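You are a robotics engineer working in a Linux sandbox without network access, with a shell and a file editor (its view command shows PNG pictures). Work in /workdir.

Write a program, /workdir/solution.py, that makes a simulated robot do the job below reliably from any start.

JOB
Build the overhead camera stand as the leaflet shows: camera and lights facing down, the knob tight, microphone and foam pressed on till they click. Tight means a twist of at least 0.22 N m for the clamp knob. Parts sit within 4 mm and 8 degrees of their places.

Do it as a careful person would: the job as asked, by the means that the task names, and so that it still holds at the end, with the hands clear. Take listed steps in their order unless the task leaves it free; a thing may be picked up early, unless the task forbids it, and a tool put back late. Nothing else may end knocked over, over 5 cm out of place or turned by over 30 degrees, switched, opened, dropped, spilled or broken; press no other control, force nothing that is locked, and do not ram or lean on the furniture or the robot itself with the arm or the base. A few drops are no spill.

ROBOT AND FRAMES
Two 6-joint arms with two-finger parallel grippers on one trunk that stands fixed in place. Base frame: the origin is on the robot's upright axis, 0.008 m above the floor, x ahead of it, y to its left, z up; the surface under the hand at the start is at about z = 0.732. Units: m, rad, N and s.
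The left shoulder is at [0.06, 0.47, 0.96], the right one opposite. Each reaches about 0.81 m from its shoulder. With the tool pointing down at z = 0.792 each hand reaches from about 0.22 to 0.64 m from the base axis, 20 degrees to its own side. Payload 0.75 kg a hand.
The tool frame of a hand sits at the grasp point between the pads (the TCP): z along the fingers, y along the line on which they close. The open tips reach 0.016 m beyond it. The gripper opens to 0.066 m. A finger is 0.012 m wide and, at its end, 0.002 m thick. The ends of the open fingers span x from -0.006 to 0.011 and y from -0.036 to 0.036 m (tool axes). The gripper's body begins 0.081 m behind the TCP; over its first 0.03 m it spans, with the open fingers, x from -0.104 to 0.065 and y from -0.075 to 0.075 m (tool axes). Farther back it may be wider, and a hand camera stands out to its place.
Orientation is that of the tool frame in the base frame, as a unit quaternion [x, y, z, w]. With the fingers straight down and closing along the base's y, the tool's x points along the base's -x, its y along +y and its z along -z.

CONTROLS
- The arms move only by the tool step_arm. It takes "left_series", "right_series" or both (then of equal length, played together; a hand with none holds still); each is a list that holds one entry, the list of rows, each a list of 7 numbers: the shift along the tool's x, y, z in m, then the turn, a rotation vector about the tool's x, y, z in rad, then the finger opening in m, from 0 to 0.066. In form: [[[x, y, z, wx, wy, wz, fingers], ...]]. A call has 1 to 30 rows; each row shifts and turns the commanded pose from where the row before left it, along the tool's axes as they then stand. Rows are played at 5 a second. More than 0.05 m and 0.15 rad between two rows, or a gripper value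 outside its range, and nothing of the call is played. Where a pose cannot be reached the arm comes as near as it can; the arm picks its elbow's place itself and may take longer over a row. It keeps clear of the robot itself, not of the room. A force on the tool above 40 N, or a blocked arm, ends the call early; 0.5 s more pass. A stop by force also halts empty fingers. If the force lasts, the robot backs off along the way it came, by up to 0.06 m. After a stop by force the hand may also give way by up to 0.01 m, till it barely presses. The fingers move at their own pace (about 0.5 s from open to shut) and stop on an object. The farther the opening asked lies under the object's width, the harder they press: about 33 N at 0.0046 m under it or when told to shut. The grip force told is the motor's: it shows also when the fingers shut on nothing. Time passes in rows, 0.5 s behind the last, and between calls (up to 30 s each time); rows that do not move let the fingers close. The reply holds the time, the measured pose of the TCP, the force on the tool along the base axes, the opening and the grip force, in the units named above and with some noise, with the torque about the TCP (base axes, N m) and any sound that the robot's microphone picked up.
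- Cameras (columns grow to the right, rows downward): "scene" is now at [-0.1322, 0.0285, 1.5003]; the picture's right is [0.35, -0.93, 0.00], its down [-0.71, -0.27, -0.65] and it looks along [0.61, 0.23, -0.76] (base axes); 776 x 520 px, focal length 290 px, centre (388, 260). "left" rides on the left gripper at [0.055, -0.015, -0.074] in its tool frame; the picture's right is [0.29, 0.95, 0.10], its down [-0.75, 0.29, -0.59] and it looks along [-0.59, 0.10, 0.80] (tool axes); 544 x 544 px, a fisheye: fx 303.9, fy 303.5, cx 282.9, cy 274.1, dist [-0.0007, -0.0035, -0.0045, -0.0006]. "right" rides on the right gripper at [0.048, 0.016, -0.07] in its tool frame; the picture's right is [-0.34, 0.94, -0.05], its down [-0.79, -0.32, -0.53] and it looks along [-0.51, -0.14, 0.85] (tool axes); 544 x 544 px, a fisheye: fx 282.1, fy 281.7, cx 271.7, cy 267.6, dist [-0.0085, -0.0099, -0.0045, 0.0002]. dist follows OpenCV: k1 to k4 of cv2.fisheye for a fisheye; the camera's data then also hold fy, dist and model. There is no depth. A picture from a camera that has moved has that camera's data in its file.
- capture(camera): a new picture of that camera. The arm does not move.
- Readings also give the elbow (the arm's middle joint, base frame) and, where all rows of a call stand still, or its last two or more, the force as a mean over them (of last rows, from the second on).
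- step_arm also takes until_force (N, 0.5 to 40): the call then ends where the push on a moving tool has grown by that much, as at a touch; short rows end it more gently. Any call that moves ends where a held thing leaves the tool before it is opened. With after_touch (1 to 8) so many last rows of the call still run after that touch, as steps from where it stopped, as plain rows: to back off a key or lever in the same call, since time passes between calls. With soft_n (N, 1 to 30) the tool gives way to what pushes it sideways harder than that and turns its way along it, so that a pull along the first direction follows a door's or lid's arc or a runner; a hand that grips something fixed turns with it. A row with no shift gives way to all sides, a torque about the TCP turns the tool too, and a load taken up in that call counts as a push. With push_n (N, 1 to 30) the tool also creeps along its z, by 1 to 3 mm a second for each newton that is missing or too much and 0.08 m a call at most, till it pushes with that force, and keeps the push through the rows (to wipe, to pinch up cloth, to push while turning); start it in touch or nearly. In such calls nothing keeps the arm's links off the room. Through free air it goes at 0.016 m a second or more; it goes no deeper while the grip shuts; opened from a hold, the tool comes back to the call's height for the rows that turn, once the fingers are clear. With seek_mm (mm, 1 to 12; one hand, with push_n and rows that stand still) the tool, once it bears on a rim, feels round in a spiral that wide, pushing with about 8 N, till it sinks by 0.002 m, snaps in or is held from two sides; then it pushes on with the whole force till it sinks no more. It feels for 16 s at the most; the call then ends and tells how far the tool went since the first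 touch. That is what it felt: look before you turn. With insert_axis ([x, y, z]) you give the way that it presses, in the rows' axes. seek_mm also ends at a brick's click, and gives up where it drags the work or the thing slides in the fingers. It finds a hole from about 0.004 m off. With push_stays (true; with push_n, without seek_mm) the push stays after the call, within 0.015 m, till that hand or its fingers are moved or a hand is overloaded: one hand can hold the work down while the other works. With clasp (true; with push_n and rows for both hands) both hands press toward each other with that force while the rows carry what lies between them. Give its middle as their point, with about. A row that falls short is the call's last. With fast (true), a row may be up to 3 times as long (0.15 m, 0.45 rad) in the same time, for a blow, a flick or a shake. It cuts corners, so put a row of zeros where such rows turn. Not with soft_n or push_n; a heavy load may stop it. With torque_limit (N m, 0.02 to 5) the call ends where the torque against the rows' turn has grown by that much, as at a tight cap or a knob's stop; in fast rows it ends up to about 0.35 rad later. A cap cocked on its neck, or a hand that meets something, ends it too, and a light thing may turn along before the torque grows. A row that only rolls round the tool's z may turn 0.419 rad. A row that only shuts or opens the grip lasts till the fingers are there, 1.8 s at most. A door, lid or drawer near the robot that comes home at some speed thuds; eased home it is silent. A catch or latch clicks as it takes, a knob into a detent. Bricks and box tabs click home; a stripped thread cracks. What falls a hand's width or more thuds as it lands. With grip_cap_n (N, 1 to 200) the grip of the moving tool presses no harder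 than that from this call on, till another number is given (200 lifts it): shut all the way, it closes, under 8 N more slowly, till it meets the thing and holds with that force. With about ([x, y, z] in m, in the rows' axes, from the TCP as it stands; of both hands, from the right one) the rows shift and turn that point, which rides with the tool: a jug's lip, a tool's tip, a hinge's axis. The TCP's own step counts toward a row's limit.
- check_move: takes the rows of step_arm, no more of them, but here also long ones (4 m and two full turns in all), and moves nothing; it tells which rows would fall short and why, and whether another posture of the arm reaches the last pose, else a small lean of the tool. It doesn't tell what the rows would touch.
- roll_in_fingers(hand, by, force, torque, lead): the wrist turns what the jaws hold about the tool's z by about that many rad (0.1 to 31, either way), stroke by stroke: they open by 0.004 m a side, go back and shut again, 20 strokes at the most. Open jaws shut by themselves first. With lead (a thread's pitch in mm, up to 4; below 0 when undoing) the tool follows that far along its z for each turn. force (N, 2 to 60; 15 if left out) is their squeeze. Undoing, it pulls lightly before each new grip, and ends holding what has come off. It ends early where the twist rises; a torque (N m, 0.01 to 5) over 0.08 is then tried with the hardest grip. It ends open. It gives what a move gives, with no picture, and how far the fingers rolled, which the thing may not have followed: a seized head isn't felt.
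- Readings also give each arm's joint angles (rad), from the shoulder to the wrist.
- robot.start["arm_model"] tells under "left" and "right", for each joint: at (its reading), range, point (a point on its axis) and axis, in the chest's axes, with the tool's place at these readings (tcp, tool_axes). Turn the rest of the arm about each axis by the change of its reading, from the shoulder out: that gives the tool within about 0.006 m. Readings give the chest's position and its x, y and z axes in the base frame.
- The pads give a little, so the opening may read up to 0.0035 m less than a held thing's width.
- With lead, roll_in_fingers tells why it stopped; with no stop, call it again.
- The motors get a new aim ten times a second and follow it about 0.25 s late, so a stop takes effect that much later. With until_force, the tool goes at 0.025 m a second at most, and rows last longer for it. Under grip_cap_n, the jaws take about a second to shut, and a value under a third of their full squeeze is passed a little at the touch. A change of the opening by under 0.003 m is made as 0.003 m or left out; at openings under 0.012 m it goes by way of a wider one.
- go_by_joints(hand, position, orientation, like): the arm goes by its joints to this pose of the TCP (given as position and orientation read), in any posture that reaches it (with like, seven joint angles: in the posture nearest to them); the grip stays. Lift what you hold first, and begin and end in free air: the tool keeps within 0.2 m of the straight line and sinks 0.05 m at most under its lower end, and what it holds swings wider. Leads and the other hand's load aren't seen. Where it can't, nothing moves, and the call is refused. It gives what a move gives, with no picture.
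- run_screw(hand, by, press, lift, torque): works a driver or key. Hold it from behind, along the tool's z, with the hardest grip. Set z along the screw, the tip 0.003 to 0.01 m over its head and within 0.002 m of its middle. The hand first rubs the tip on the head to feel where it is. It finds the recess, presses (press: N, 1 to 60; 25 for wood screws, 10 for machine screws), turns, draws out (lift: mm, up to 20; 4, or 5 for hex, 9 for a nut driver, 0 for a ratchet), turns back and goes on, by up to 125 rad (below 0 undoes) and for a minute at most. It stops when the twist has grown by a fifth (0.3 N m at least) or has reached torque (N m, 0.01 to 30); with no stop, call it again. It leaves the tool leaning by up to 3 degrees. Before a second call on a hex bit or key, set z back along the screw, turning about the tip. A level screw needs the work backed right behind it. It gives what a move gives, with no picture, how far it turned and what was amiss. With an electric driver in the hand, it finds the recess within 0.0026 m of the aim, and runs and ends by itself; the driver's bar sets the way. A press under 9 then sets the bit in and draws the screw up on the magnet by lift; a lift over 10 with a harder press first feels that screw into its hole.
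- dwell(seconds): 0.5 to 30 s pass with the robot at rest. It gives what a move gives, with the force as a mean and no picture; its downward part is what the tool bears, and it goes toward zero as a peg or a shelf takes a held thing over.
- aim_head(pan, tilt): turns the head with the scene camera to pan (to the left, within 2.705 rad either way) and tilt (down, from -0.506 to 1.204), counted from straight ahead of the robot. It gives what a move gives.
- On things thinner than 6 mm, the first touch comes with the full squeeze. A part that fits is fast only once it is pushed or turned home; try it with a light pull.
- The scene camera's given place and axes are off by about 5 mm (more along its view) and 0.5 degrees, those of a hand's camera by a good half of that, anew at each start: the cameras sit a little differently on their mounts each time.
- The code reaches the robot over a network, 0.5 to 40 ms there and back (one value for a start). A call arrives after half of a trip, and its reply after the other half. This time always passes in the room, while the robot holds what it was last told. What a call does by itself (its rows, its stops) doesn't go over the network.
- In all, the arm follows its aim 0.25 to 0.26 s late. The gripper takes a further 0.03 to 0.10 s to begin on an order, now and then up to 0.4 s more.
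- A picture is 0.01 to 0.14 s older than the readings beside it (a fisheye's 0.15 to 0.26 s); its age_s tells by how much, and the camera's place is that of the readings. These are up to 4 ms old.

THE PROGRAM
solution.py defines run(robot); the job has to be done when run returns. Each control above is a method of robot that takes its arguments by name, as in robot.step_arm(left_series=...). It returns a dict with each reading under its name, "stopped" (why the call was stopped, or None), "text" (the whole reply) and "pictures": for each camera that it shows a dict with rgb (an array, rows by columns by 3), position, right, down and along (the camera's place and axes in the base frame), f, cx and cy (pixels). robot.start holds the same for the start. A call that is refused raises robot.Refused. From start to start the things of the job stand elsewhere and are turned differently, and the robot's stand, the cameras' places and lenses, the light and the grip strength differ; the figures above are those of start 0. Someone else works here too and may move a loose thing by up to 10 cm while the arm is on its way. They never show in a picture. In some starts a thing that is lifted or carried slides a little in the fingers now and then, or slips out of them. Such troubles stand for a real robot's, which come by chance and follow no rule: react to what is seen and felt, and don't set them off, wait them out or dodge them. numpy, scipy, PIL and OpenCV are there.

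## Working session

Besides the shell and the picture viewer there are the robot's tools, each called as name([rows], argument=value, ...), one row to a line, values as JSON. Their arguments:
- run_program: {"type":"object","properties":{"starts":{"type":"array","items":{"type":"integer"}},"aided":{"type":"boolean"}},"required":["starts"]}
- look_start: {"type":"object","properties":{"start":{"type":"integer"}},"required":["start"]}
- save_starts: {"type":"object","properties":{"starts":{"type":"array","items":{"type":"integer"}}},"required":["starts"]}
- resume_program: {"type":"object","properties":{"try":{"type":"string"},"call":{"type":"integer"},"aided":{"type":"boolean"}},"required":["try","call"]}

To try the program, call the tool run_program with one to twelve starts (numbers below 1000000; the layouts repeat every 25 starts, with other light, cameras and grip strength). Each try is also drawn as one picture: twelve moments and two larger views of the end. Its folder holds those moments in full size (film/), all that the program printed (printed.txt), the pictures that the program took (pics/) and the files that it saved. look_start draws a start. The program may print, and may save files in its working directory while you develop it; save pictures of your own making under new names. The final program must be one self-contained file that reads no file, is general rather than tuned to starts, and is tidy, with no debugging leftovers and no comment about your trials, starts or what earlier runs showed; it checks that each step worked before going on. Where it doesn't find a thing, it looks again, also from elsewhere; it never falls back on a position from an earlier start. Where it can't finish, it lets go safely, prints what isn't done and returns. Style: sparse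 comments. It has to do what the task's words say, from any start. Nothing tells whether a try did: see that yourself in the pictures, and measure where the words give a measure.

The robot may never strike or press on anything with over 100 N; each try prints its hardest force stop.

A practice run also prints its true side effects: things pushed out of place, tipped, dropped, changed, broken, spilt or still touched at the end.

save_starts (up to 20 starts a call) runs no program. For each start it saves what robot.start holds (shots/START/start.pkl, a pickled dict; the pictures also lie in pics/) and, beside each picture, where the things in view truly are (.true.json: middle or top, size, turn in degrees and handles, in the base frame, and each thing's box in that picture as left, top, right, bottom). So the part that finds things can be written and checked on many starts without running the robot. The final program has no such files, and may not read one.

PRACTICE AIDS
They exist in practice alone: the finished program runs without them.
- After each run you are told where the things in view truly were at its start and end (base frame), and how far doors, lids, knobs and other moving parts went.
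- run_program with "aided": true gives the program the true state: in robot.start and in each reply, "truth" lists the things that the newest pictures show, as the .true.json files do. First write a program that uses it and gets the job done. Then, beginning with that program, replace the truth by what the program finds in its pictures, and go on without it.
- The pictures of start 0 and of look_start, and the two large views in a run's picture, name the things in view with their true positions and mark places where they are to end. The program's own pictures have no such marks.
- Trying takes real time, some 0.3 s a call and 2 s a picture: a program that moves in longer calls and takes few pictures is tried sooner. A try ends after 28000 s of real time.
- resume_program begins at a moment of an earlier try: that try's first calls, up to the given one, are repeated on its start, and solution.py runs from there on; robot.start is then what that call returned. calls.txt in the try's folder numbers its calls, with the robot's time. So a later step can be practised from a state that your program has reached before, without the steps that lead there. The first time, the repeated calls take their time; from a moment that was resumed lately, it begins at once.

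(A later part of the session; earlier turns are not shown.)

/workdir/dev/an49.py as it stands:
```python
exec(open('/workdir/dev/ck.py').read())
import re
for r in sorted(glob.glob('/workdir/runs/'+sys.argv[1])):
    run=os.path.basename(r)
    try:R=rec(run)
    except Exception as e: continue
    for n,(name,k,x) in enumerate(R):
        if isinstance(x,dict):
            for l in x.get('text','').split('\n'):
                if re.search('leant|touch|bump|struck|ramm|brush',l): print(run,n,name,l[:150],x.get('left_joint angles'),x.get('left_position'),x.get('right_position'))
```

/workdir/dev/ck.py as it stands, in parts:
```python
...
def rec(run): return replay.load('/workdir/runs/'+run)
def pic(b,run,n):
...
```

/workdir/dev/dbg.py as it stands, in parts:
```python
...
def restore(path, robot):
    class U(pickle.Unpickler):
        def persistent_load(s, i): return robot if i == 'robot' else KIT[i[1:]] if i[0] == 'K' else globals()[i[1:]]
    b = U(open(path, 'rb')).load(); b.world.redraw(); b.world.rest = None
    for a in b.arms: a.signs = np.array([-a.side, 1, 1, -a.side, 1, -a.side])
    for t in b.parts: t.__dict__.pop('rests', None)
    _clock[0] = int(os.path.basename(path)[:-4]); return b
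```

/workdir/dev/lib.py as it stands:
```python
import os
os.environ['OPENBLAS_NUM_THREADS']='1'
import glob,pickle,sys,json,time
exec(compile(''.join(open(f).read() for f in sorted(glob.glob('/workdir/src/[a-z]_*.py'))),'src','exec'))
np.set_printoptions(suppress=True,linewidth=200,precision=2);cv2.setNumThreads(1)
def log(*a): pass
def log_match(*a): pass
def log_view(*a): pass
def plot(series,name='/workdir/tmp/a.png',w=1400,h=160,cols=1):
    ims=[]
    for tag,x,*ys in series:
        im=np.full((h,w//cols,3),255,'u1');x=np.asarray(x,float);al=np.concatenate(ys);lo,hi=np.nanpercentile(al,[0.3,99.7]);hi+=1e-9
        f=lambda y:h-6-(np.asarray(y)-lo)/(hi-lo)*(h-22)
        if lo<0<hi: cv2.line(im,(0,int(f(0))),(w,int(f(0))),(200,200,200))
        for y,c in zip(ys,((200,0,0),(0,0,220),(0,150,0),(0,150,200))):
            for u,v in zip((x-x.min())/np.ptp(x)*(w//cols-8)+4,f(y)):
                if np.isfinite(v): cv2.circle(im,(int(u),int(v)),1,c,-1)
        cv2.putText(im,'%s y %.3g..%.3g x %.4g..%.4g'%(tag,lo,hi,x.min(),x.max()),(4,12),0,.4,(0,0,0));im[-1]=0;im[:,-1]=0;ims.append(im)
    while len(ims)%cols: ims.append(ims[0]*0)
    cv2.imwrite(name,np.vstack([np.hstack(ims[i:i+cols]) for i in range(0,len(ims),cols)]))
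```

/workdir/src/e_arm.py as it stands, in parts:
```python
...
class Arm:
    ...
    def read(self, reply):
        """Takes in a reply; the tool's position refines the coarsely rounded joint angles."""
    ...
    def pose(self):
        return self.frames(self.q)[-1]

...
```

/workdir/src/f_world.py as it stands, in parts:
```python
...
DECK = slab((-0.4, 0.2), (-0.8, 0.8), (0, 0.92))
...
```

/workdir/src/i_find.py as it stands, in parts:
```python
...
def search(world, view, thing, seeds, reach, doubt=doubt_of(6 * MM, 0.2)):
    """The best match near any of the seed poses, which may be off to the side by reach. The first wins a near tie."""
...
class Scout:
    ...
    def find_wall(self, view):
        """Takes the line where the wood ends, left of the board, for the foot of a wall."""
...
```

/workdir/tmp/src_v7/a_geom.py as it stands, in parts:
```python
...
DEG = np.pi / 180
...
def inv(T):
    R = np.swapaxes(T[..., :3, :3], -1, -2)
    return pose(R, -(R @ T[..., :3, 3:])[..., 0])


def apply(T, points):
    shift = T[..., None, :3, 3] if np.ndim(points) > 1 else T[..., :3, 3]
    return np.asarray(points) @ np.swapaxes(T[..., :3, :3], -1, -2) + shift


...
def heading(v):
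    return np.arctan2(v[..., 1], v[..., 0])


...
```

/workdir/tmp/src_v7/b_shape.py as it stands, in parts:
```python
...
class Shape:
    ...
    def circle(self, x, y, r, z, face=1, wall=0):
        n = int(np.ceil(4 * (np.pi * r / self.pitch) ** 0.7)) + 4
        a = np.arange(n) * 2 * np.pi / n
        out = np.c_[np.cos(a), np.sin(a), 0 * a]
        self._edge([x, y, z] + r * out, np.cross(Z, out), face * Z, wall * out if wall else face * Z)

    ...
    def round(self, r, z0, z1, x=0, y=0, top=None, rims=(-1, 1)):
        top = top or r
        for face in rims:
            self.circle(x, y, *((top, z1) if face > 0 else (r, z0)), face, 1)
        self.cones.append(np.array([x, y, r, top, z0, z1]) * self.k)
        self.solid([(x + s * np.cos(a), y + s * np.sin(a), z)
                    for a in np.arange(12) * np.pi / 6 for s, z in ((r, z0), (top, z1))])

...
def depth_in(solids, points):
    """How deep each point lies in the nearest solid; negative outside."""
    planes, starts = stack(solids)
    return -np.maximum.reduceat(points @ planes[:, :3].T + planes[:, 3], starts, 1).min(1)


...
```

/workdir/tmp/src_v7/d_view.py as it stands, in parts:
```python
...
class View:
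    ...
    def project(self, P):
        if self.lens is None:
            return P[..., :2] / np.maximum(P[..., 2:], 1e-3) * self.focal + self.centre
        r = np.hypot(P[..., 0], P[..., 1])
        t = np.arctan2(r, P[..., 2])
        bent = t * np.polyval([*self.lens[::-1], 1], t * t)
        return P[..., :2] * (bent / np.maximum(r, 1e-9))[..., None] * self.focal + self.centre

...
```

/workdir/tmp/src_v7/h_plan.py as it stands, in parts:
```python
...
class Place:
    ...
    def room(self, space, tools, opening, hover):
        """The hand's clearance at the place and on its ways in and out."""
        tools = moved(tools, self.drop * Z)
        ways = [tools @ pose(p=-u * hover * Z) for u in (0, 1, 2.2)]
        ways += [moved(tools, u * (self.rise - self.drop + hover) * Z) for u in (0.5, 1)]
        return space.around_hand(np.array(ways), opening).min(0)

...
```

```bash
cd /workdir && cat src/d_view.py
```

```text
# ---------------------------------------------------------------- pictures

def camera_pose(picture):
    axes = np.stack([picture["right"], picture["down"], picture["along"]], 1)
    return pose(Rotation.from_matrix(axes).as_matrix(), picture["position"])


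class Match:
    """A shape's pose in a camera's frame, with the share of its edges and colours that were found there."""

    def __init__(self, M, score=0.0, count=0, colours=0.0, information=None):
        self.M, self.score, self.count, self.colours, self.information = M, score, count, colours, information
        self.surprise = 0.0

    @property
    def merit(self):
        """Ranks rival poses: the right one explains many edges and the colours too."""
        return self.score * self.colours ** 0.5 * self.count ** 0.2


class Head:
    name, q = "scene", None

    def __init__(self):
        self.mount, self.white = None, np.ones(3)

    def eye(self, _):
        return self.mount


class View:
    def __init__(self, picture, camera):
        self.camera, self.q, self.lens = camera, camera.q, picture.get("dist")
        self.focal = np.array([picture["f"], picture.get("fy", picture["f"])])
        self.centre = np.array([picture["cx"], picture["cy"]])
        self.image = cv2.GaussianBlur(picture["rgb"].astype(np.float32), (0, 0), 0.7)
        self.size = np.array(self.image.shape[1::-1])
        self.fingers = [] if self.q is None else placed(finger_shape(camera.width).solids, inv(camera.mount))
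        self.blockers, self.grains = self.fingers, {}
        self.glare = np.clip(0.97 * np.percentile(self.image[::2, ::2, 1], 99.8), 205, 240)

    @property
    def pose(self):
        return self.camera.eye(self.q)

    def balance(self, uv):
        """Takes the camera's colour cast from places that are mostly grey."""
        pixels = self.sample(uv[None])[0].clip(1)
        self.camera.white = np.median(pixels / pixels.mean(1, keepdims=True), 0)

    def tints(self):
        """How well each pixel shows each of the colours, from 0 to 1."""
        rgb = self.image / self.camera.white.astype(np.float32)
        red, green, blue = np.moveaxis(np.log(rgb + 7), 2, 0)
        warm, gold, hue, light = red - green, green - blue, red - blue, np.log(rgb.mean(2) + 1)
        light += 1.2 * hue - np.median(np.r_[4.8, light[(hue > 0.3) & (hue < 0.8) & (light > 4)]])
        grey = ramp(np.minimum(warm, gold), -0.25, -0.12)
        bright = [ramp(warm, 0.75, 1.05), ramp(warm, 0.36, 0.52) * ramp(warm, 1.3, 1.05) * ramp(gold, 0.1, 0.25),
                  ramp(gold, 0.58, 0.8) * ramp(abs(warm - 0.22), 0.4, 0.27),
                  ramp(warm, -0.05, -0.22) * ramp(gold, 0, 0.2), ramp(gold, -0.12, -0.28)]
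        neutral = grey * ramp(hue, 0.38, 0.24)
        return np.dstack([grey * ramp(hue, 0.8, 0.55) * ramp(light, 0.2, -0.1), neutral * ramp(light, -0.1, 0.12),
                          *bright, np.maximum(neutral, 0.45 * (1 - np.max(bright, 0)))])

    def project(self, P):
        if self.lens is None:
            return P[..., :2] / np.maximum(P[..., 2:], 1e-3) * self.focal + self.centre
        r = np.hypot(P[..., 0], P[..., 1])
        t = np.arctan2(r, P[..., 2])
        bent = t * np.polyval([*self.lens[::-1], 1], t * t)
        return P[..., :2] * (bent / np.maximum(r, 1e-9))[..., None] * self.focal + self.centre

    def inside(self, uv):
        within = (uv > 4).all(-1) & (uv < self.size - 5).all(-1)
        return within if self.lens is None else within & (norm((uv - self.centre) / self.focal, axis=-1) < 0.95)

    def sample(self, uv, image=None, mode=cv2.INTER_CUBIC):
        uv = uv.astype(np.float32)
        return cv2.remap(self.image if image is None else image, uv[..., 0], uv[..., 1], mode,
                         borderMode=cv2.BORDER_REPLICATE)

    def shows(self, P):
        return self.inside(self.project(P)) & (P[:, 2] > 0.01) & ~hidden(self.blockers, np.zeros(3), P, 0.7 * MM)

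    def edges(self, shape, M, fine=True):
        """The visible edge samples, their places in the picture and their normals there. Fine ones include the grid."""
        e = shape.seen_from(inv(M)[:3, 3])
        e = e[self.shows(apply(M, e[:, :3])) & (fine | (e[:, 12] < 1))]
        uv = self.project(apply(M, e[:, :3]))
        return e, uv, unit(self.project(apply(M, e[:, :3] + 1e-4 * e[:, 3:6])) - uv)[:, ::-1] * [1, -1]

    def crossings(self, e, uv, normal, reach):
        """The three clearest edges across each sample: their offsets in pixels and their weights."""
        offsets = np.arange(-reach - 3, reach + 4)
        along = normal[:, None, ::-1] * [-1, 1]
        profile = sum(self.sample(uv[:, None] + offsets[:, None] * normal[:, None] + k * along)
                      for k in (-1.5, 0, 1.5)) / 3
        light = np.maximum(profile.mean(2), 0)
        ridge = 1.3 * np.maximum(2 * light[:, 2:-2] - light[:, :-4] - light[:, 4:], 0)
        change = np.where(e[:, 12:13] > 0, ridge, norm(profile[:, 3:-1] - profile[:, 1:-3], axis=2))
        a, b, c = change[:, :-2], change[:, 1:-1], change[:, 2:]
        place = offsets[3:-3] + np.clip((a - c) / np.minimum(2 * (a - 2 * b + c), -1e-6), -0.5, 0.5)
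        contrast = (b / (5 + 0.06 * light[:, 3:-3])) ** 2
        weight = ((b > a) & (b >= c)) * contrast / (1 + contrast) * np.sqrt(b / (b.max(1, keepdims=True) + 1e-6))
        best = np.argsort(-weight, 1)[:, :3]
        return np.take_along_axis(place, best, 1), np.take_along_axis(weight, best, 1)

    def slopes(self, M, points, normal):
        P = apply(M, points)
        uv = self.project(P)
        g = np.stack([((self.project(P + 1e-5 * axis) - uv) * normal).sum(1) for axis in M[:3, :3].T], 1) / 1e-5
        return uv, np.c_[g, np.cross(points, g)]

    def fit(self, shape, M, expected, doubt, reaches):
        """Pulls the shape's edges onto the picture's, against a prior pose with covariance doubt."""
        prior = np.linalg.inv(doubt)
        for reach in reaches:
            e, start, normal = self.edges(shape, M, reach < 5)
            if len(e) < 6:
                return Match(M)
            offsets, weights = self.crossings(e, start, normal, reach)
            for spread in reach * np.array([0.6, 0.45, 0.3, 0.3]):
                uv, J = self.slopes(M, e[:, :3], normal)
                misses = offsets - ((uv - start) * normal).sum(1)[:, None]
                trust = weights * np.exp(-0.5 * (misses / spread) ** 2)
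                pick = np.arange(len(e)), trust.argmax(1)
                W = trust[pick] / (1.5 * spread) ** 2 / (1 + (e[:, 13] / MM) ** 2)
                H = J.T @ (J * W[:, None])
                M = M @ step(np.linalg.solve(H + prior, J.T @ (W * misses[pick]) + prior @ gap(M, expected)))
        colours = self.agreement(shape, M)[0]
        score = trust[pick].mean() * min(1, 0.4 + 0.8 * colours)
        H *= 60 / (60 + len(e))
        depth_doubt = np.r_[shape.middle - inv(M)[:3, 3], 0, 0, 0] * 0.3 * MM / shape.radius
        pull = H @ depth_doubt
        return Match(M, score, len(e), colours, H - np.outer(pull, pull) / (1 + pull @ depth_doubt))

    def spots(self, shape, M):
        """The visible colour spots: their places in the picture, their colours and their weights."""
        s, eye = shape.spots, inv(M)[:3, 3]
        facing = (unit(eye - s[:, :3]) * s[:, 3:6]).sum(1)
        seen = (facing > 0.25) & self.shows(apply(M, s[:, :3])) & ~hidden(shape.solids, eye, s[:, :3] + MM * s[:, 3:6], 0)
        return self.project(apply(M, s[seen, :3])), s[seen, 6].astype(int), facing[seen]

    def agreement(self, shape, M, shifts=np.zeros((1, 2))):
        uv, colours, weights = self.spots(shape, M)
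        u, v = np.clip(uv + shifts[:, None] + 0.5, 0, self.size - 1).astype(int).T
        glare = self.image[v, u, 1] > self.glare
        return (weights @ np.maximum(self.tints[v, u, colours[:, None]], 0.6 * glare) + 0.4) / (weights.sum() + 0.5)

    def directions(self, blur):
        """The picture's edges as doubled-angle vectors."""
        if blur not in self.grains:
            image = cv2.GaussianBlur(self.image, (0, 0), 0.6 * blur)
            scale = (24 + 0.32 * image.mean(2, keepdims=True)) / blur ** 0.5
            gx, gy = cv2.Sobel(image, -1, 1, 0) / scale, cv2.Sobel(image, -1, 0, 1) / scale
            xx, yy, xy = (gx * gx).sum(2), (gy * gy).sum(2), (gx * gy).sum(2)
            grain = np.dstack([xx - yy, 2 * xy]) / (1 + xx + yy)[..., None]
            self.grains[blur] = cv2.GaussianBlur(grain, (0, 0), 1.2 * blur)
        return self.grains[blur]

    def sweep(self, shape, poses):
        """How well the edges of a wooden shape agree with the picture's in each of the poses."""
        M, scores = inv(self.pose) @ poses, []
        e = shape.seen_from(inv(M[len(M) // 2])[:3, 3])
        e = e[norm(apply(M[len(M) // 2], e[:, :3]), axis=1) < 0.45]
        covered = cv2.dilate(cv2.erode(self.tints[..., :-1].max(2), np.ones((5, 5))), np.ones((17, 17)))
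        grain = self.directions(2) * (1 - covered.astype(np.float32))[..., None]
        for some in np.array_split(M, 12):
            uv, ahead = (self.project(apply(some, e[:, :3] + k * e[:, 3:6])) for k in (0, MM))
            u, v = np.moveaxis(unit(ahead - uv), 2, 0)
            found = self.sample(uv, grain, cv2.INTER_NEAREST) * self.inside(uv)[..., None] if len(e) else uv
            scores.extend((found[..., 0] * (v * v - u * u) - 2 * found[..., 1] * u * v).sum(1))
        return np.array(scores)

    def slide(self, shape, M, reach, blur=1):
        """Shifts the shape across the picture to where its edges and colours agree best."""
        e, uv, n = (a[::max(1, len(a) // 150)] for a in self.edges(shape, M, False))
        if len(e) < 6:
            return Match(M)
        marks = 2 * blur * np.arange(-(reach // (2 * blur)), reach // (2 * blur) + 1)
        shifts = np.stack(np.meshgrid(marks, marks), -1).reshape(-1, 2)
        found = self.sample(uv + shifts[:, None], self.directions(blur), cv2.INTER_NEAREST)
        scores = found.reshape(len(shifts), -1) @ np.c_[n[:, 0] ** 2 - n[:, 1] ** 2, 2 * n[:, 0] * n[:, 1]].ravel()
        scores = scores / (len(e) + 8) * (0.3 + 0.7 * self.agreement(shape, M, shifts))
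        middle = apply(M, e[:, :3].mean(0))
        J = (self.project(middle + 1e-5 * np.eye(3)) - self.project(middle)).T / 1e-5
        return Match(moved(M, np.linalg.pinv(J) @ shifts[scores.argmax()]), scores.max(), len(e))
```

```bash
cd /workdir && cat dev/data.py | head -30; cat dev/an57.py; cat dev/plan25.py; cat >> dev/ck.py <<'EOF'
_ck2=ck
def ck(run,n):
    b=_ck2(run,n)
    if not hasattr(b.world,'room'): b.world.board=b.board; b.world.room=[DECK]
    return b
EOF
python3 - <<'EOF'
import re
p='/workdir/dev/dbg.py';s=open(p).read()
s=s.replace("    for t in b.parts: t.__dict__.pop('rests', None)\n","    for t in b.parts: t.__dict__.pop('rests', None)\n    if not hasattr(b.world, 'room'): b.world.board = b.board; b.world.room = [DECK]\n")
open(p,'w').write(s)
EOF
cat > dev/an58.py <<'EOF'
exec(open('/workdir/dev/ck.py').read())
ims=[]
for run in sorted(os.path.basename(f) for f in glob.glob('/workdir/runs/'+sys.argv[1])):
    b=ck(run,300)
    R=rec(run);ns=[i for i in range(60) if R[i][0]=='capture' and R[i][1]['camera']=='scene']
    v=pic(b,run,ns[0])
    def log(*a): print(run,*[np.round(x,3) if not isinstance(x,str) else x for x in a], np.round(b.board.pose[:3,3],3), round(heading(b.board.pose[:3,0])/DEG))
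    b.find_wall(v)
    im=v.rgb[...,::-1].copy()
    pl=b.world.room[1]
    B=inv(v.pose)@b.board.pose
    end=max(x for x in np.arange(-0.9,-0.3,0.002) if depth_in([pl],apply(b.board.pose,np.array([[x,0,0.]])))[0]>0)
    for u in v.project(apply(B,np.array([(end,y,-0.008) for y in np.linspace(-0.2,0.25,12)]))): cv2.circle(im,(int(u[0]),int(u[1])),2,(0,0,255),-1)
    ims.append(im[100:400,0:260])
while len(ims)%6: ims.append(ims[0]*0)
cv2.imwrite('/workdir/tmp/a.png',np.vstack([np.hstack(ims[i:i+6]) for i in range(0,len(ims),6)]))
EOF
python3 dev/an58.py '03[12]*'
```

```text
exec(open('/workdir/dev/lib.py').read())
NAMES={'stand base':'base','post':'post','lamp yoke':'yoke','spacer block':'spacer','boom':'boom','washer':'washer','counterweight':'weight','camera':'camera','puck light':'first light','spare battery':'battery','clamp knob':'knob','microphone':'microphone','foam windshield':'foam'}
STARTS=[1,7,10,11,14,22,23,24,30,34]
def raw(st): return pickle.load(open('/workdir/runs/016_start%d/views.pkl'%st,'rb'))
def mont(ims,size,name='/workdir/tmp/a.png',tags=None,W=1500):
    ims=[cv2.resize(np.ascontiguousarray(i),size,interpolation=cv2.INTER_AREA) for i in ims];c=min(len(ims),W//size[0])
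    for i,t in zip(ims,tags or []): cv2.putText(i,str(t),(3,13),0,.42,(255,255,0),1,cv2.LINE_AA)
    while len(ims)%c: ims.append(ims[0]*0)
    cv2.imwrite(name,np.vstack([np.hstack(ims[i:i+c]) for i in range(0,len(ims),c)])[...,::-1])
class FakeRobot:
    def __init__(s,st): s.start=pickle.load(open('/workdir/runs/016_start%d/rec.pkl'%st,'rb'))[2]
def setup(st):
    d=raw(st);r=FakeRobot(st);arms={n:Arm(r,n,k) for n,k in(('left',1),('right',-1))}
    T={n:Thing(n,KIT[n]) for n in KIT};w=World(r,list(arms.values()),list(T.values()));w.scale=d['scale'];w.redraw()
    for n,a in arms.items(): a.__dict__.update(d['arms'][n]);a.q=a.home
    w.P[:49,:49]=d['P'][:49,:49];w.put(T['base'],d['base'],doubt_of(.001,.003));w.table_height=d['base'][2,3]-.008
    V=[]
    for v in d['views']:
        a=arms[v['arm']];a.q=v['q'];a.width=v['width'];x=View(v['picture'],a);x.tag={'puck':'first light','puck2':'second light'}.get(v['tag'],v['tag']);x.rgb=v['picture']['rgb'];V.append(x);a.q=a.home
    tr={}
    for t in d['truth']:
        n=NAMES.get(t['name'],t['name']);tr['second light' if n in tr else n]=t
    sys.path.insert(0,'/workdir/dev');import replay
    for _,_,x in replay.load('/workdir/runs/016_start%d'%st):
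        for t in x.get('truth',[]):
            if t['name'] not in NAMES: tr[t['name']]=t
    off=T['base'].middle-tr['base']['centre']-1.2*MM*Z
    for t in tr.values():
        if 'centre' in t: t['at']=t['centre']+off
    w.head.mount=camera_pose(d['scene']);sc=View(d['scene'],w.head);sc.rgb=d['scene']['rgb']
# routes for held parts in recorded runs: hazard old vs new
exec(open('/workdir/dev/ck.py').read())
import re;old={};exec(compile(''.join(open(f).read() for f in sorted(glob.glob('/workdir/tmp/src_v7/[a-z]_*.py'))),'old','exec'),old)
oroute=old['Space'].route
class O(Space): route=oroute
def stats(sp,stops):
    S=np.vstack([sp.arm.q,stops]);L=norm(np.diff(S,axis=0)*LEVERS,axis=1);q=np.vstack([np.linspace(a,b,2+int(l/.05)) for a,b,l in zip(S,S[1:],L)])
    P=apply(inv(sp.board.pose),apply(sp.arm.frames(q)[-1]@sp.arm.held.local,sp.arm.held.shape.middle));H=np.maximum(P[:,2],.02);h=H*(8+120*np.exp(-np.maximum(P[:,1]+.2,0)/(.6*H)))
    PATHS.append(P)
    return h.mean()*L.sum(),'n%d L%.1f haz%.0f max%.0f (h%.0f e%.0f) hmax%.0f c%.0f'%(len(stops),L.sum(),h.mean()*L.sum(),h.max(),P[h.argmax(),2]*100,P[h.argmax(),1]*100+20,P[:,2].max()*100,np.median(sp.around_arm(q))*1000)
tot=np.zeros(3);PATHS=[];IM=[]
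for run in sys.argv[1:]:
    for f in sorted(glob.glob('/workdir/runs/%s/ck/*.pkl'%run),key=lambda f:int(os.path.basename(f)[:-4])):
        n=int(os.path.basename(f)[:-4]);b=ck(run,n);w=b.world;w.board=b.board;w.room=[DECK]
        name=[l.split('===== ')[1].split(' t ')[0] for l in open('/workdir/runs/%s/log.txt'%run) if l.startswith('%d ====='%n)][0]
        t=b.things.get(name)
        if t is None or not re.search(os.environ.get('ONLY','.'),name) or not t.known or t.parent is not None: continue
        P=b.plan(t)
        if len(P)<2: continue
        a=P[0].arm;b.other(a).q=b.other(a).home;T=moved(P[0].T,P[0].hover*Z)@P[0].grasp.T;a.q=a.joints(T,P[0].q);a.width=P[0].grasp.width
        w.put(t,a.pose@inv(P[0].grasp.T),LEVEL,a);goal=a.joints(moved(P[1].T,(P[1].place.rise+P[1].hover)*Z)@P[0].grasp.T,P[1].q)
        try:
            o=stats(Space(w,a),O(w,a).route(goal));t0=time.time();r=Route(Space(w,a),goal).stops[1:];dt=time.time()-t0;nw=stats(Space(w,a),r);tot+=[o[0],nw[0],dt]
            im=np.full((300,370,3),255,'u1');top=lambda p:(int(185+p[0]*420),int(210-p[1]*420));side=lambda p:(int(185+p[0]*420),int(135-p[2]*370))
            for x in w.things[2:]:
                if x.known and x is not t:
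                    for p in apply(inv(b.board.pose)@x.pose,x.shape.edges[::3,:3]): cv2.circle(im,top(p),0,(150,150,150));cv2.circle(im,side(p),0,(150,150,150))
            for P_,c in zip(PATHS[-2:],((0,0,255),(0,160,0))):
                for f_ in (top,side): cv2.polylines(im,[np.array([f_(p) for p in P_])],False,c,1,cv2.LINE_AA)
            cv2.line(im,top((-1,-.2)),top((1,-.2)),0);cv2.putText(im,'%s %d %s'%(run[9:],n,name),(4,14),0,.45,0);IM.append(im)
            print(run[9:],n,name[:5],o[1],'=>',nw[1],'%.1fs'%dt,flush=True)
        except Exception as e: print(run,n,name,repr(e))
print(tot)
pickle.dump(IM,open('/workdir/tmp/im_%s.pkl'%os.environ.get('TAG','0'),'wb'))
exec(open('/workdir/dev/data.py').read())
def truth_builder(st):
    class R: start=pickle.load(open('/workdir/shots/%d/start.pkl'%st,'rb'))
    b=Builder(R);w=b.world;tr={}
    for c in('scene','left','right'):
        for t in json.load(open('/workdir/shots/%d/pics/000_%s.true.json'%(st,c)))['things']:
            n=NAMES.get(t['name'],t['name'])
            if n=='first light' and n in tr and norm(np.subtract(tr[n]['centre'],t['centre']))>.01: n='second light'
            tr[n]=t
    tr.setdefault('camera stand board',dict(centre=np.add(tr['post']['centre'],[-.07,0,0]),yaw=-90,tilt=0));byaw=tr['camera stand board']['yaw']
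    w.scale=tr['base']['size'][0]/.2;w.redraw();z=tr['base']['foot_top_z'][0];w.table_height=z-.008
    for n,t in tr.items():
        n={'camera stand leaflet':'leaflet','camera stand board':'board'}.get(n,n)
        if n not in b.things: continue
        th=b.things[n];R=rot(Z*t['yaw']*DEG)
        if n in('camera','yoke'): R=R@[r for r in th.rests if r[2,2]>.9][0]
        if t['tilt']>45: R=R@rot(X*t['tilt']*DEG)
        if n=='post': R=rot(Z*(byaw+90)*DEG)@rot(X*90*DEG)
        T=th.around(np.array(t['centre']),R)
        if n=='board': T[2,3]=z
        else: T[2,3]+=t['foot_top_z'][0]-apply(T,th.shape.points)[:,2].min()*(n!='base')-T[2,3]*(n=='base')
        w.put(th,T,LEVEL)
    if not b.things['washer'].known: w.put(b.things['washer'],b.board.pose@pose(p=np.array([-235,-30,7])*w.scale*MM),LEVEL)
    for a in b.arms: a.q=a.home
    return b
if __name__=='__main__':
  for st in eval(sys.argv[1]):
    b=truth_builder(st);r=[];t0=time.time()
    for n in sum(STEPS,[]):
        th=b.things[n]
        if th.known and (len(sys.argv)<3 or n in sys.argv[2:]):
            try:
                P=b.plan(th)
                if not P: raise Trouble
                (len(P)>2 or max(s.cost for s in P)>6) and r.append(n[:3]+' '+','.join('%s%.0f:%.0f'%(s.arm.name[0]+'~'*(not s.grasp.firm),angle((s.T@s.grasp.T)[:3,2],-Z)/DEG,s.cost) for s in P))
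            except Trouble:
                p=Planner(b.world,th,b.goals(th));o=[]
                for k in(0,-1):
                    for a in b.arms:
                        H=[h for h,(x,g) in enumerate(p.holds) if x is a and np.isfinite(p.best[k,h])]
                        o.append('%d/%d'%(sum(np.isfinite(p.places[k].crowding(p.spaces[a],p.holds[h][1],np.flatnonzero(np.isfinite(p.tables[k][h]).any(1)))).any() for h in H),len(H)))
                r.append(n.upper()+' goal %s %s start %s %s'%tuple(o))
        b.world.put(th,b.seat(th),LEVEL,b.carrier(th))
    print(st,'yaw %.0f'%(heading(b.base.pose[:3,0])/DEG),b.base.pose[:2,3],' | '.join(r),'%.0fs'%(time.time()-t0),flush=True)
031_start77 wall -0.576 -0.576 [0.42 0.65 0.76] [0.47 0.07 0.76] -85
031_start78 wall -0.596 -0.596 [0.6  0.55 0.74] [ 0.54 -0.04  0.74] -96
031_start79 wall -0.588 -0.588 [0.48 0.62 0.75] [0.48 0.04 0.75] -91
031_start82 wall -0.588 -0.588 [0.44 0.7  0.74] [0.47 0.12 0.74] -86
031_start86 wall -0.592 -0.592 [0.49 0.57 0.75] [ 0.46 -0.02  0.75] -94
031_start89 wall -0.568 -0.568 [0.47 0.63 0.76] [0.46 0.06 0.76] -91
031_start90 wall -0.58 -0.58 [0.42 0.67 0.76] [0.44 0.09 0.76] -89
031_start91 wall -0.612 -0.612 [0.43 0.67 0.75] [0.46 0.06 0.75] -87
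031_start92 wall -0.564 -0.564 [0.57 0.62 0.75] [0.52 0.06 0.75] -96
031_start93 wall -0.544 -0.544 [0.43 0.7  0.74] [0.48 0.16 0.74] -85
031_start98 wall -0.588 -0.588 [0.5  0.57 0.74] [ 0.44 -0.01  0.74] -96
031_start99 wall -0.672 -0.672 [0.55 0.56 0.75] [ 0.46 -0.1   0.75] -97
032_start100 wall -0.588 -0.588 [0.47 0.67 0.74] [0.42 0.09 0.74] -95
032_start101 wall -0.548 -0.548 [0.62 0.58 0.76] [0.56 0.03 0.76] -97
032_start105 wall -0.572 -0.572 [0.59 0.59 0.75] [0.53 0.02 0.75] -95
032_start106 wall -0.588 -0.588 [0.52 0.64 0.75] [0.54 0.05 0.75] -88
032_start108 wall -0.576 -0.576 [0.46 0.69 0.74] [0.48 0.12 0.74] -88
032_start109 wall -0.588 -0.588 [0.58 0.57 0.76] [ 0.51 -0.01  0.76] -96
032_start110 wall -0.6 -0.6 [0.53 0.56 0.75] [ 0.5  -0.03  0.75] -92
032_start113 wall -0.576 -0.576 [0.51 0.57 0.74] [ 0.45 -0.    0.74] -95
032_start119 wall -0.592 -0.592 [0.56 0.59 0.74] [ 0.53 -0.    0.74] -93
032_start120 wall -0.596 -0.596 [0.61 0.55 0.74] [ 0.53 -0.04  0.74] -98
032_start121 wall -0.592 -0.592 [0.41 0.66 0.74] [0.45 0.07 0.74] -86
032_start122 wall -0.572 -0.572 [0.52 0.64 0.76] [0.5  0.07 0.76] -92
```

View /workdir/tmp/a.png

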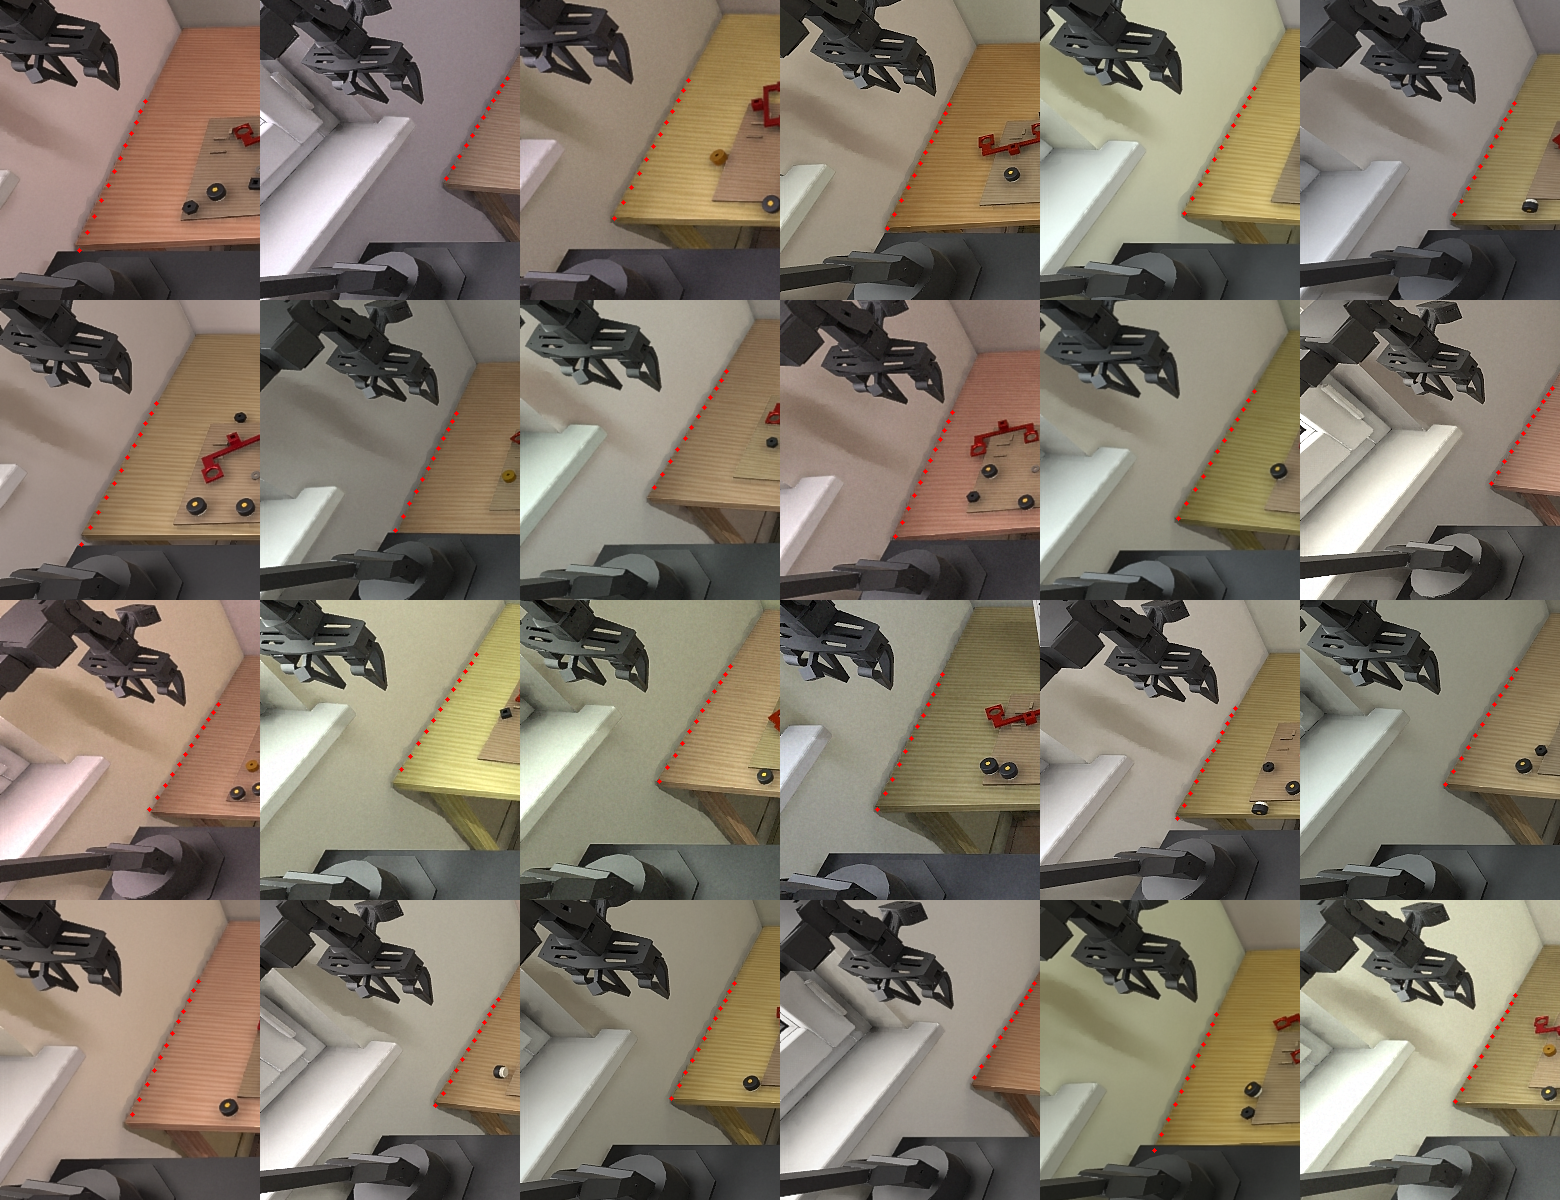

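```bash
cd /workdir && cat > dev/an59.py <<'EOF'
exec(open('/workdir/dev/ck.py').read())
ims=[]
for run in ['032_start113','031_start78','032_start120']:
    b=ck(run,300)
    R=rec(run);ns=[i for i in range(60) if R[i][0]=='capture' and R[i][1]['camera']=='scene']
    v=pic(b,run,ns[0])
    b.find_wall(v)
    im=cv2.resize(v.rgb[130:400,0:220,::-1],None,fx=2.3,fy=2.3,interpolation=cv2.INTER_CUBIC)
    pl=b.world.room[1]
    B=inv(v.pose)@b.board.pose
    end=max(x for x in np.arange(-0.9,-0.3,0.002) if depth_in([pl],apply(b.board.pose,np.array([[x,0,0.]])))[0]>0)
    print(run,end,apply(inv(b.board.pose),v.pose[:3,3]))
    for z in (0,0.05,0.1,0.15,0.2,0.25):
        for dx,c in ((-0.02,(0,0,255)),):
            for u in v.project(apply(B,np.array([(end+dx,y,z) for y in np.linspace(-0.4,0.1,11)]))): cv2.circle(im,(int(u[0]*2.3),int((u[1]-130)*2.3)),2,c,-1)
    ims.append(im)
cv2.imwrite('/workdir/tmp/a.png',np.hstack(ims))
EOF
python3 dev/an59.py; python3 dev/an49.py '0[23]*' | head -20
```

```text
032_start113 -0.5759999999999997 [ 0.05 -0.58  0.75]
031_start78 -0.5959999999999998 [ 0.03 -0.66  0.75]
032_start120 -0.5959999999999998 [ 0.05 -0.65  0.74]
021_start63 985 step_arm the left forearm leant on something, up to 16 N [-0.276, 0.579, 0.0, 1.878, 0.689, 1.175, 0.579] [0.421, 0.4507, 0.7967] [0.3249, -0.444, 1.114]
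021_start63 986 go_by_joints the left forearm leant on something, up to 17 N [-0.272, 0.579, 0.0, 1.878, 0.693, 1.171, 0.583] [0.4221, 0.4494, 0.7961] [0.3249, -0.444, 1.114]
021_start63 996 step_arm the left forearm leant on something, up to 12 N [-0.295, 0.62, 0.0, 1.941, 0.742, 1.089, 0.578] [0.4093, 0.451, 0.7702] [0.3249, -0.444, 1.114]
021_start63 998 step_arm the left forearm leant on something, up to 12 N [-0.171, 0.585, 0.0, 1.782, 0.744, 1.225, 0.183] [0.4502, 0.408, 0.8178] [0.3249, -0.444, 1.114]
029_start60 25 step_arm the left forearm leant on something, up to 12 N [0.037, 0.574, 0.0, 2.1, 1.346, 0.988, -2.573] [0.4186, 0.2943, 0.797] [0.442, -0.1087, 0.8889]
032_start113 1191 step_arm the left forearm leant on something, up to 13 N [-0.281, 0.482, 0.0, 1.92, 0.579, 1.171, -2.276] [0.4075, 0.4652, 0.8154] [0.3234, -0.4431, 1.1129]
032_start113 1205 step_arm the left forearm leant on something, up to 23 N [-0.271, 0.508, 0.0, 1.871, 0.686, 1.222, 0.599] [0.4266, 0.4483, 0.8266] [0.323, -0.4431, 1.1128]
```

View /workdir/tmp/a.png

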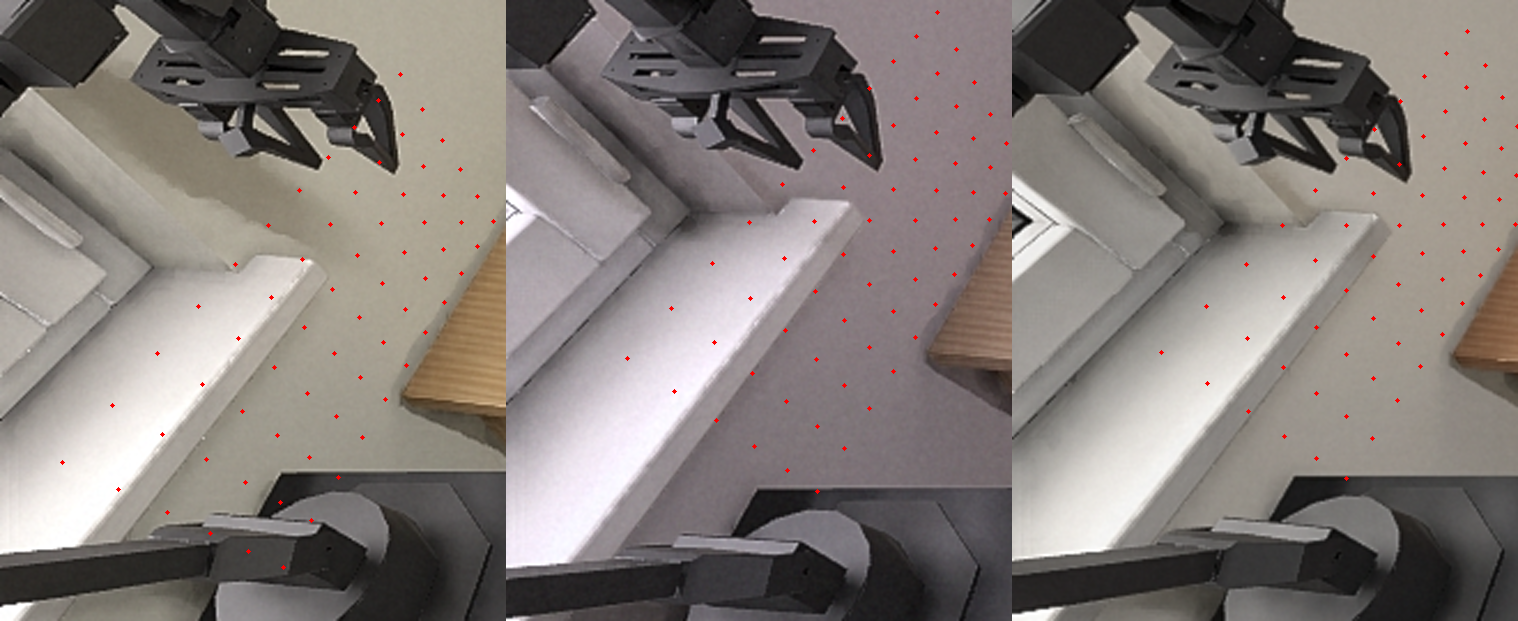

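```bash
cd /workdir && for r in runs/03[12]*; do python3 - "$r" <<'EOF'
import sys,re
cur=None;out={}
for l in open(sys.argv[1]+'/log.txt'):
    if '=====' in l: cur=l.split('===== ')[1].split(' t ')[0]+l.split()[0]
    m=re.search(r'press (\d+) \[(\S+) (\S+) (\S+)\] F \[(\S+) (\S+) (\S+)\] w (\S+) ?(.*)',l)
    if m: out.setdefault(cur,[]).append('%s/%s/%.0f%s'%(m[2],m[3],float(m[7]),'*' if 'snap' in m[9] or 'click' in m[9] else '')); w=m[8]; out[cur+'w']=w
print(sys.argv[1][14:],' | '.join(k[:1]+' '+' '.join(v[-3:])+' w'+out[k+'w'] for k,v in out.items() if k[-1]!='w'))
EOF
done
```

```text
77 m 0.4/0.3/14 1.6/-0.4/16 3.4/-2.4/19* w16.0
78 m 1.5/1.1/10 1.0/0.9/15 0.2/0.0/17* w15.8
79 m 1.2/1.1/10 1.1/0.5/15 0.7/-2.3/18* w15.9
82 m 0.2/1.5/12 0.5/1.4/18 1.4/-0.8/20* w15.6 | f 1.0/-0.1/11* w21.8
86 m 2.0/1.4/12 3.0/1.3/16 3.9/-0.5/17* w16.4 | f 0.6/-0.0/9* w22.6
89 m 0.6/-0.0/12 3.1/-2.2/14 4.7/-3.1/17 w16.0 | m 2.7/-0.3/15 3.4/-0.5/17 3.4/-1.5/23* w16.2
90 m 0.3/0.8/9 0.8/-0.3/14* w16.3
91 m 0.8/0.3/11 0.8/0.3/16 1.0/-1.3/20* w15.9
92 m 1.6/1.0/11 0.4/0.6/14 2.1/-0.3/15* w15.8 | f 0.5/-0.5/10* w21.6
93 m 1.1/0.7/10 0.6/0.6/14 1.4/-0.4/16* w15.8 | f 0.6/-1.0/10* w22.0
98 m 1.7/0.5/10 1.3/-0.5/14* w16.2 | f 0.2/-0.7/9* w22.4
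99 m 1.1/0.9/8 0.8/0.6/12 1.0/-0.5/15* w15.6
100 m 1.6/1.1/9 0.9/1.0/13 0.6/-0.2/17* w16.2
101 m 1.4/0.3/16 0.8/-0.7/18 0.3/-2.0/22* w15.8 | f 0.6/-0.0/10* w21.6
105 m 1.1/0.8/9 0.5/-0.5/13* w14.9
106 m 1.3/0.8/12 0.5/0.1/16 4.6/-5.2/16 w16.0 | m 1.9/-1.0/13 3.5/-2.0/14 5.3/-3.5/17 w15.3 | m 1.6/1.2/13 4.1/-0.7/15 7.7/-7.0/16 w15.8 | m 1.8/-1.8/12 2.9/-2.3/14 4.8/-5.4/16 w15.8 | m 0.8/0.0/12 1.1/-0.3/16 1.9/-2.1/19* w16.0 | f 1.5/-0.2/10* w21.0
108 m 1.2/0.6/16 2.3/0.2/17 3.6/-1.6/23* w16.7 | f 0.1/0.5/10* w22.4
109 
110 m 0.7/0.7/13 1.2/0.6/18 2.7/-0.6/21* w15.5 | f 1.1/-0.5/10* w21.3
113 m 1.6/0.8/9 1.4/0.5/12 1.0/-0.4/16* w16.4
119 
120 m 0.7/0.8/15 2.0/-0.8/16 2.9/-3.3/18* w16.3
121 
122 m 1.6/0.5/13 1.0/0.4/16 2.5/-2.6/18* w15.9 | f 1.2/-0.0/9* w21.7
```

```bash
cd /workdir && for r in 031_start93 032_start106; do echo $r; awk '/===== battery/{p=1} /===== weight/{p=0} p' runs/$r/log.txt | grep -v "see \|board" | cut -c1-150 | grep -v " h [0-9-]" | head -50; done
```

```text
031_start93
711 ===== battery t 1118 cpu 87
721 plan battery ((right [0.624 -0.079 0.742] lean 25 w 31 1.9) (right [0.427 -0.065 0.742] lean 25 w 31 1.9) (left [0.427 -0.065 0.742] lean 50 w 48 
732    r at part [-0.6 0.3 -0.9 -1.9 -1.5 -5.5] F [0.6 0.5 1.4] w 45.0 
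733    r closed 30.78 F [-0.7 0.1 2.2] w 29.9 
736    in hand vs plan [1.4 -0.3 -0.3 -12.9 -12.9 -2.9]
736 plan battery ((right [0.427 -0.065 0.742] lean 24 w 31 1.6) (left [0.427 -0.065 0.742] lean 50 w 48 7.7) (left [0.501 0.095 0.756] lean 50 w 48 12
747 ===== battery t 1178 cpu 96
756 plan battery ((left [0.428 -0.064 0.742] lean 50 w 48 7.8) (left [0.501 0.094 0.756] lean 50 w 48 12.2))
769    l at part [0.5 -0.2 0.8 -1.8 -0.4 -2.0] F [-0.7 1.4 -0.2] w 61.9 
770    l closed 48.08 F [-1.2 1.8 1.1] w 47.2 
773    in hand vs plan [-0.1 -0.5 0.8 -1.0 -1.5 -8.0]
773 plan battery ((left [0.501 0.094 0.756] lean 50 w 48 11.7))
792    l over 5.0 [0.000 0.000 0.000] [-0.1 -0.1 0.2 -1.2 2.9 0.4] F [0.200 -0.500 -0.600] w 47.2 
802    l over 5.0 [0.000 0.000 0.000] [-0.2 -0.1 -0.6 -0.9 -3.5 1.2] F [-0.4 -1.0 -1.3] w 47.2 
818    l over 5.0 [0.000 0.000 0.000] [-0.0 -0.1 -0.3 0.5 -4.3 4.0] F [0.500 0.100 -0.700] w 47.2 
822    entered 0.5 1.7 0.7
825    entered 1.0 1.0 0.6
831   misfit battery 0.7 1.2 0.5
831   misfit battery 0.7 1.2 0.5
032_start106
1197 ===== battery t 1806 cpu 187
1207 plan battery ((right [0.697 -0.127 0.751] lean 37 w 36 3.7) (right [0.480 -0.133 0.752] lean 38 w 36 1.6) (right [0.480 -0.133 0.752] lean 50 w 4
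1219    r at part [-0.6 0.2 0.3 -1.3 1.6 3.8] F [6.6 2.6 -1.0] w 49.6 
1220    r closed 35.63 F [2.5 1.4 0.2] w 29.0 
1223    in hand vs plan [3.9 -4.4 -0.7 47.2 5.4 -265.5]
1223 plan battery ((right [0.480 -0.133 0.752] lean 38 w 36 1.5) (right [0.480 -0.133 0.752] lean 50 w 47 4.4) (right [0.567 -0.014 0.765] lean 50 w 4
1236 ===== battery t 1870 cpu 200
1245 plan battery ((right [0.482 -0.133 0.752] lean 49 w 47 3.9) (right [0.567 -0.014 0.765] lean 50 w 47 13.2))
1259    r at part [-0.7 -1.8 -2.0 -2.6 3.9 -2.5] F [0.900 0.300 -0.800] w 60.9 
1260    r closed 47.04 F [0.200 -0.500 0.400] w 46.0 
1263    in hand vs plan [0.1 1.0 -1.5 6.5 -6.2 -4.9]
1263 plan battery ((right [0.567 -0.014 0.765] lean 50 w 47 13.9))
1278 TROUBLE the stand isn't where it was
1283 ===== battery t 1979 cpu 249
1283 plan battery ((right [0.467 0.022 0.763] lean 49 w 47 2.6) (right [0.467 0.022 0.763] lean 50 w 47 2.7) (right [0.590 -0.012 0.765] lean 50 w 47 
1298 ===== battery t 2003 cpu 253
1310 plan battery ((right [0.468 0.024 0.763] lean 50 w 47 2.8) (right [0.590 -0.013 0.765] lean 50 w 47 13))
1322    r at part [-0.1 0.2 -0.4 -4.1 -0.3 0.3] F [-2.2 -4.8 2.4] w 60.9 
1323    r closed 47.05 F [-2.3 -2.9 1.1] w 46.0 
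1326    in hand vs plan [0.0 -0.5 -0.2 -6.4 0.1 0.1]
1326 plan battery ((right [0.590 -0.013 0.765] lean 50 w 47 12.4))
1339 TROUBLE the stand isn't where it was
1344 ===== battery t 2100 cpu 285
1344 plan battery ((right [0.479 -0.153 0.751] lean 49 w 47 3.8) (right [0.479 -0.153 0.751] lean 50 w 47 4.3) (right [0.616 -0.006 0.765] lean 50 w 4
1358 ===== battery t 2124 cpu 288
1367 plan battery ((right [0.480 -0.153 0.752] lean 50 w 47 4.3) (right [0.617 -0.005 0.764] lean 50 w 47 13.7))
1377    r at part [0.4 0.2 0.3 7.7 3.6 1.8] F [0.100 -0.600 0.000] w 60.9 
1378    r closed 47.04 F [-1.1 -1.5 -0.5] w 46.0 
1381    in hand vs plan [-0.1 -0.3 -0.2 -10.4 3.2 7.0]
1381 plan battery ((right [0.617 -0.006 0.764] lean 50 w 47 13.7))
1397    r over 4.9 [0.000 0.000 0.000] [0.1 0.1 1.0 -4.3 7.9 3.5] F [2.0 2.2 -1.9] w 46.0 
1400    entered 1.0 1.7 0.8
1403    entered 0.7 0.8 0.1
1409   misfit battery 0.7 0.5 0.3
1409   misfit battery 0.7 0.5 0.3
```

```bash
cd /workdir && for r in 109 119 121; do echo == $r; grep -n "TROUBLE\|=====\|EVENT" runs/032_start$r/log.txt | tail -12 | cut -c1-140; tail -5 runs/032_start$r/printed.txt | cut -c1-300; done; cat dev/ends.py
```

```text
== 109
571:544 ===== tighten t 729 cpu 88
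818:900 ===== battery t 1266 cpu 102
873:953 ===== weight t 1342 cpu 117
897:990 ===== weight t 1436 cpu 157
984:1048 ===== camera t 1539 cpu 183
1066:1104 ===== first light t 1615 cpu 193
1091:1145 ===== first light t 1687 cpu 210
1109:1177 EVENT None stopped in row 1 (right hand): the held thing left the tool; the commanded pose is now the measured one
1110:1178 TROUBLE the right arm stopped: stopped in row 1 (right hand): the held thing left the tool; the commanded pose is now the measured
1111:1181 ===== first light t 1776 cpu 242
1380:1428 ===== first light t 2220 cpu 365
1578:1610 ===== END t 2541 cpu 443
Stopped: the first light isn't mounted: it can't be found.
Not done: first light, second light, microphone, foam.
== 119
967:1057 ===== battery t 1569 cpu 147
1070:1135 ===== weight t 1663 cpu 158
1147:1204 ===== camera t 1770 cpu 176
1245:1265 ===== first light t 1858 cpu 187
1361:1365 TROUBLE the left arm can't reach there
1362:1367 ===== first light t 1994 cpu 203
1373:1384 ===== first light t 2030 cpu 210
1391:1410 EVENT thud, thud stopped in row 8 (right hand): the held thing left the tool; the commanded pose is now the measured one
1392:1411 TROUBLE the right arm stopped: stopped in row 8 (right hand): the held thing left the tool; the commanded pose is now the measured
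1393:1414 ===== first light t 2086 cpu 227
1581:1593 ===== first light t 2407 cpu 303
1949:1927 ===== END t 2994 cpu 452
Stopped: the first light isn't mounted: it can't be found.
Not done: first light, second light, microphone, foam.
== 121
708:831 TROUBLE no free way for the left arm
709:833 ===== weight t 1272 cpu 136
786:890 ===== camera t 1369 cpu 171
811:929 ===== camera t 1427 cpu 177
892:988 ===== first light t 1499 cpu 186
985:1051 ===== second light t 1599 cpu 198
1001:1073 EVENT thud stopped in row 9 (left hand): the held thing left the tool; the commanded pose is now the measured one
1002:1074 EVENT thud None
1003:1074 TROUBLE the left arm stopped: stopped in row 9 (left hand): the held thing left the tool; the commanded pose is now the measured o
1004:1077 ===== second light t 1640 cpu 207
1181:1256 ===== second light t 1952 cpu 290
1363:1432 ===== END t 2264 cpu 366
Stopped: the second light isn't mounted: it can't be found.
Not done: second light, microphone, foam.
import sys,glob,os,cv2,numpy as np,json
ims=[]
for r in sorted(glob.glob('/workdir/runs/'+sys.argv[1]),key=lambda r:int(r.split('start')[1]))[slice(*eval(sys.argv[2])) if len(sys.argv)>2 else slice(None)]:
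    for c in('left','right'):
        F=sorted(glob.glob(r+'/pics/*_%s.png'%c),key=lambda f:int(os.path.basename(f).split('_')[0]))
        best=None
        for f in F[-4:]:
            im=cv2.imread(f);b,g,rr=np.moveaxis(im.astype(float),2,0)
            m=(b>1.5*rr+10)|(g>1.4*rr+10)&(g>1.2*b)|(rr>2.6*g+10)
            m[:60]=m[-60:]=0;m[:,:60]=m[:,-60:]=0
            if best is None or m.sum()>=.9*best[0]: best=m.sum(),im,m
        _,im,m=best;v,u=np.nonzero(m);c0=np.clip([int(np.mean(np.percentile(u,[3,97]))),int(np.mean(np.percentile(v,[1,99])))],190,354)
        im=(255*(im[c0[1]-190:c0[1]+190,c0[0]-190:c0[0]+190]/255.)**.75).astype('u1');cv2.putText(im,r.split('start')[1]+c[0],(4,18),0,.6,(0,255,255),2);ims.append(im)
while len(ims)%4: ims.append(ims[0]*0)
cv2.imwrite('/workdir/tmp/%s.png'%(sys.argv[3] if len(sys.argv)>3 else 'a'),np.vstack([np.hstack(ims[i:i+4]) for i in range(0,len(ims),4)]))
```

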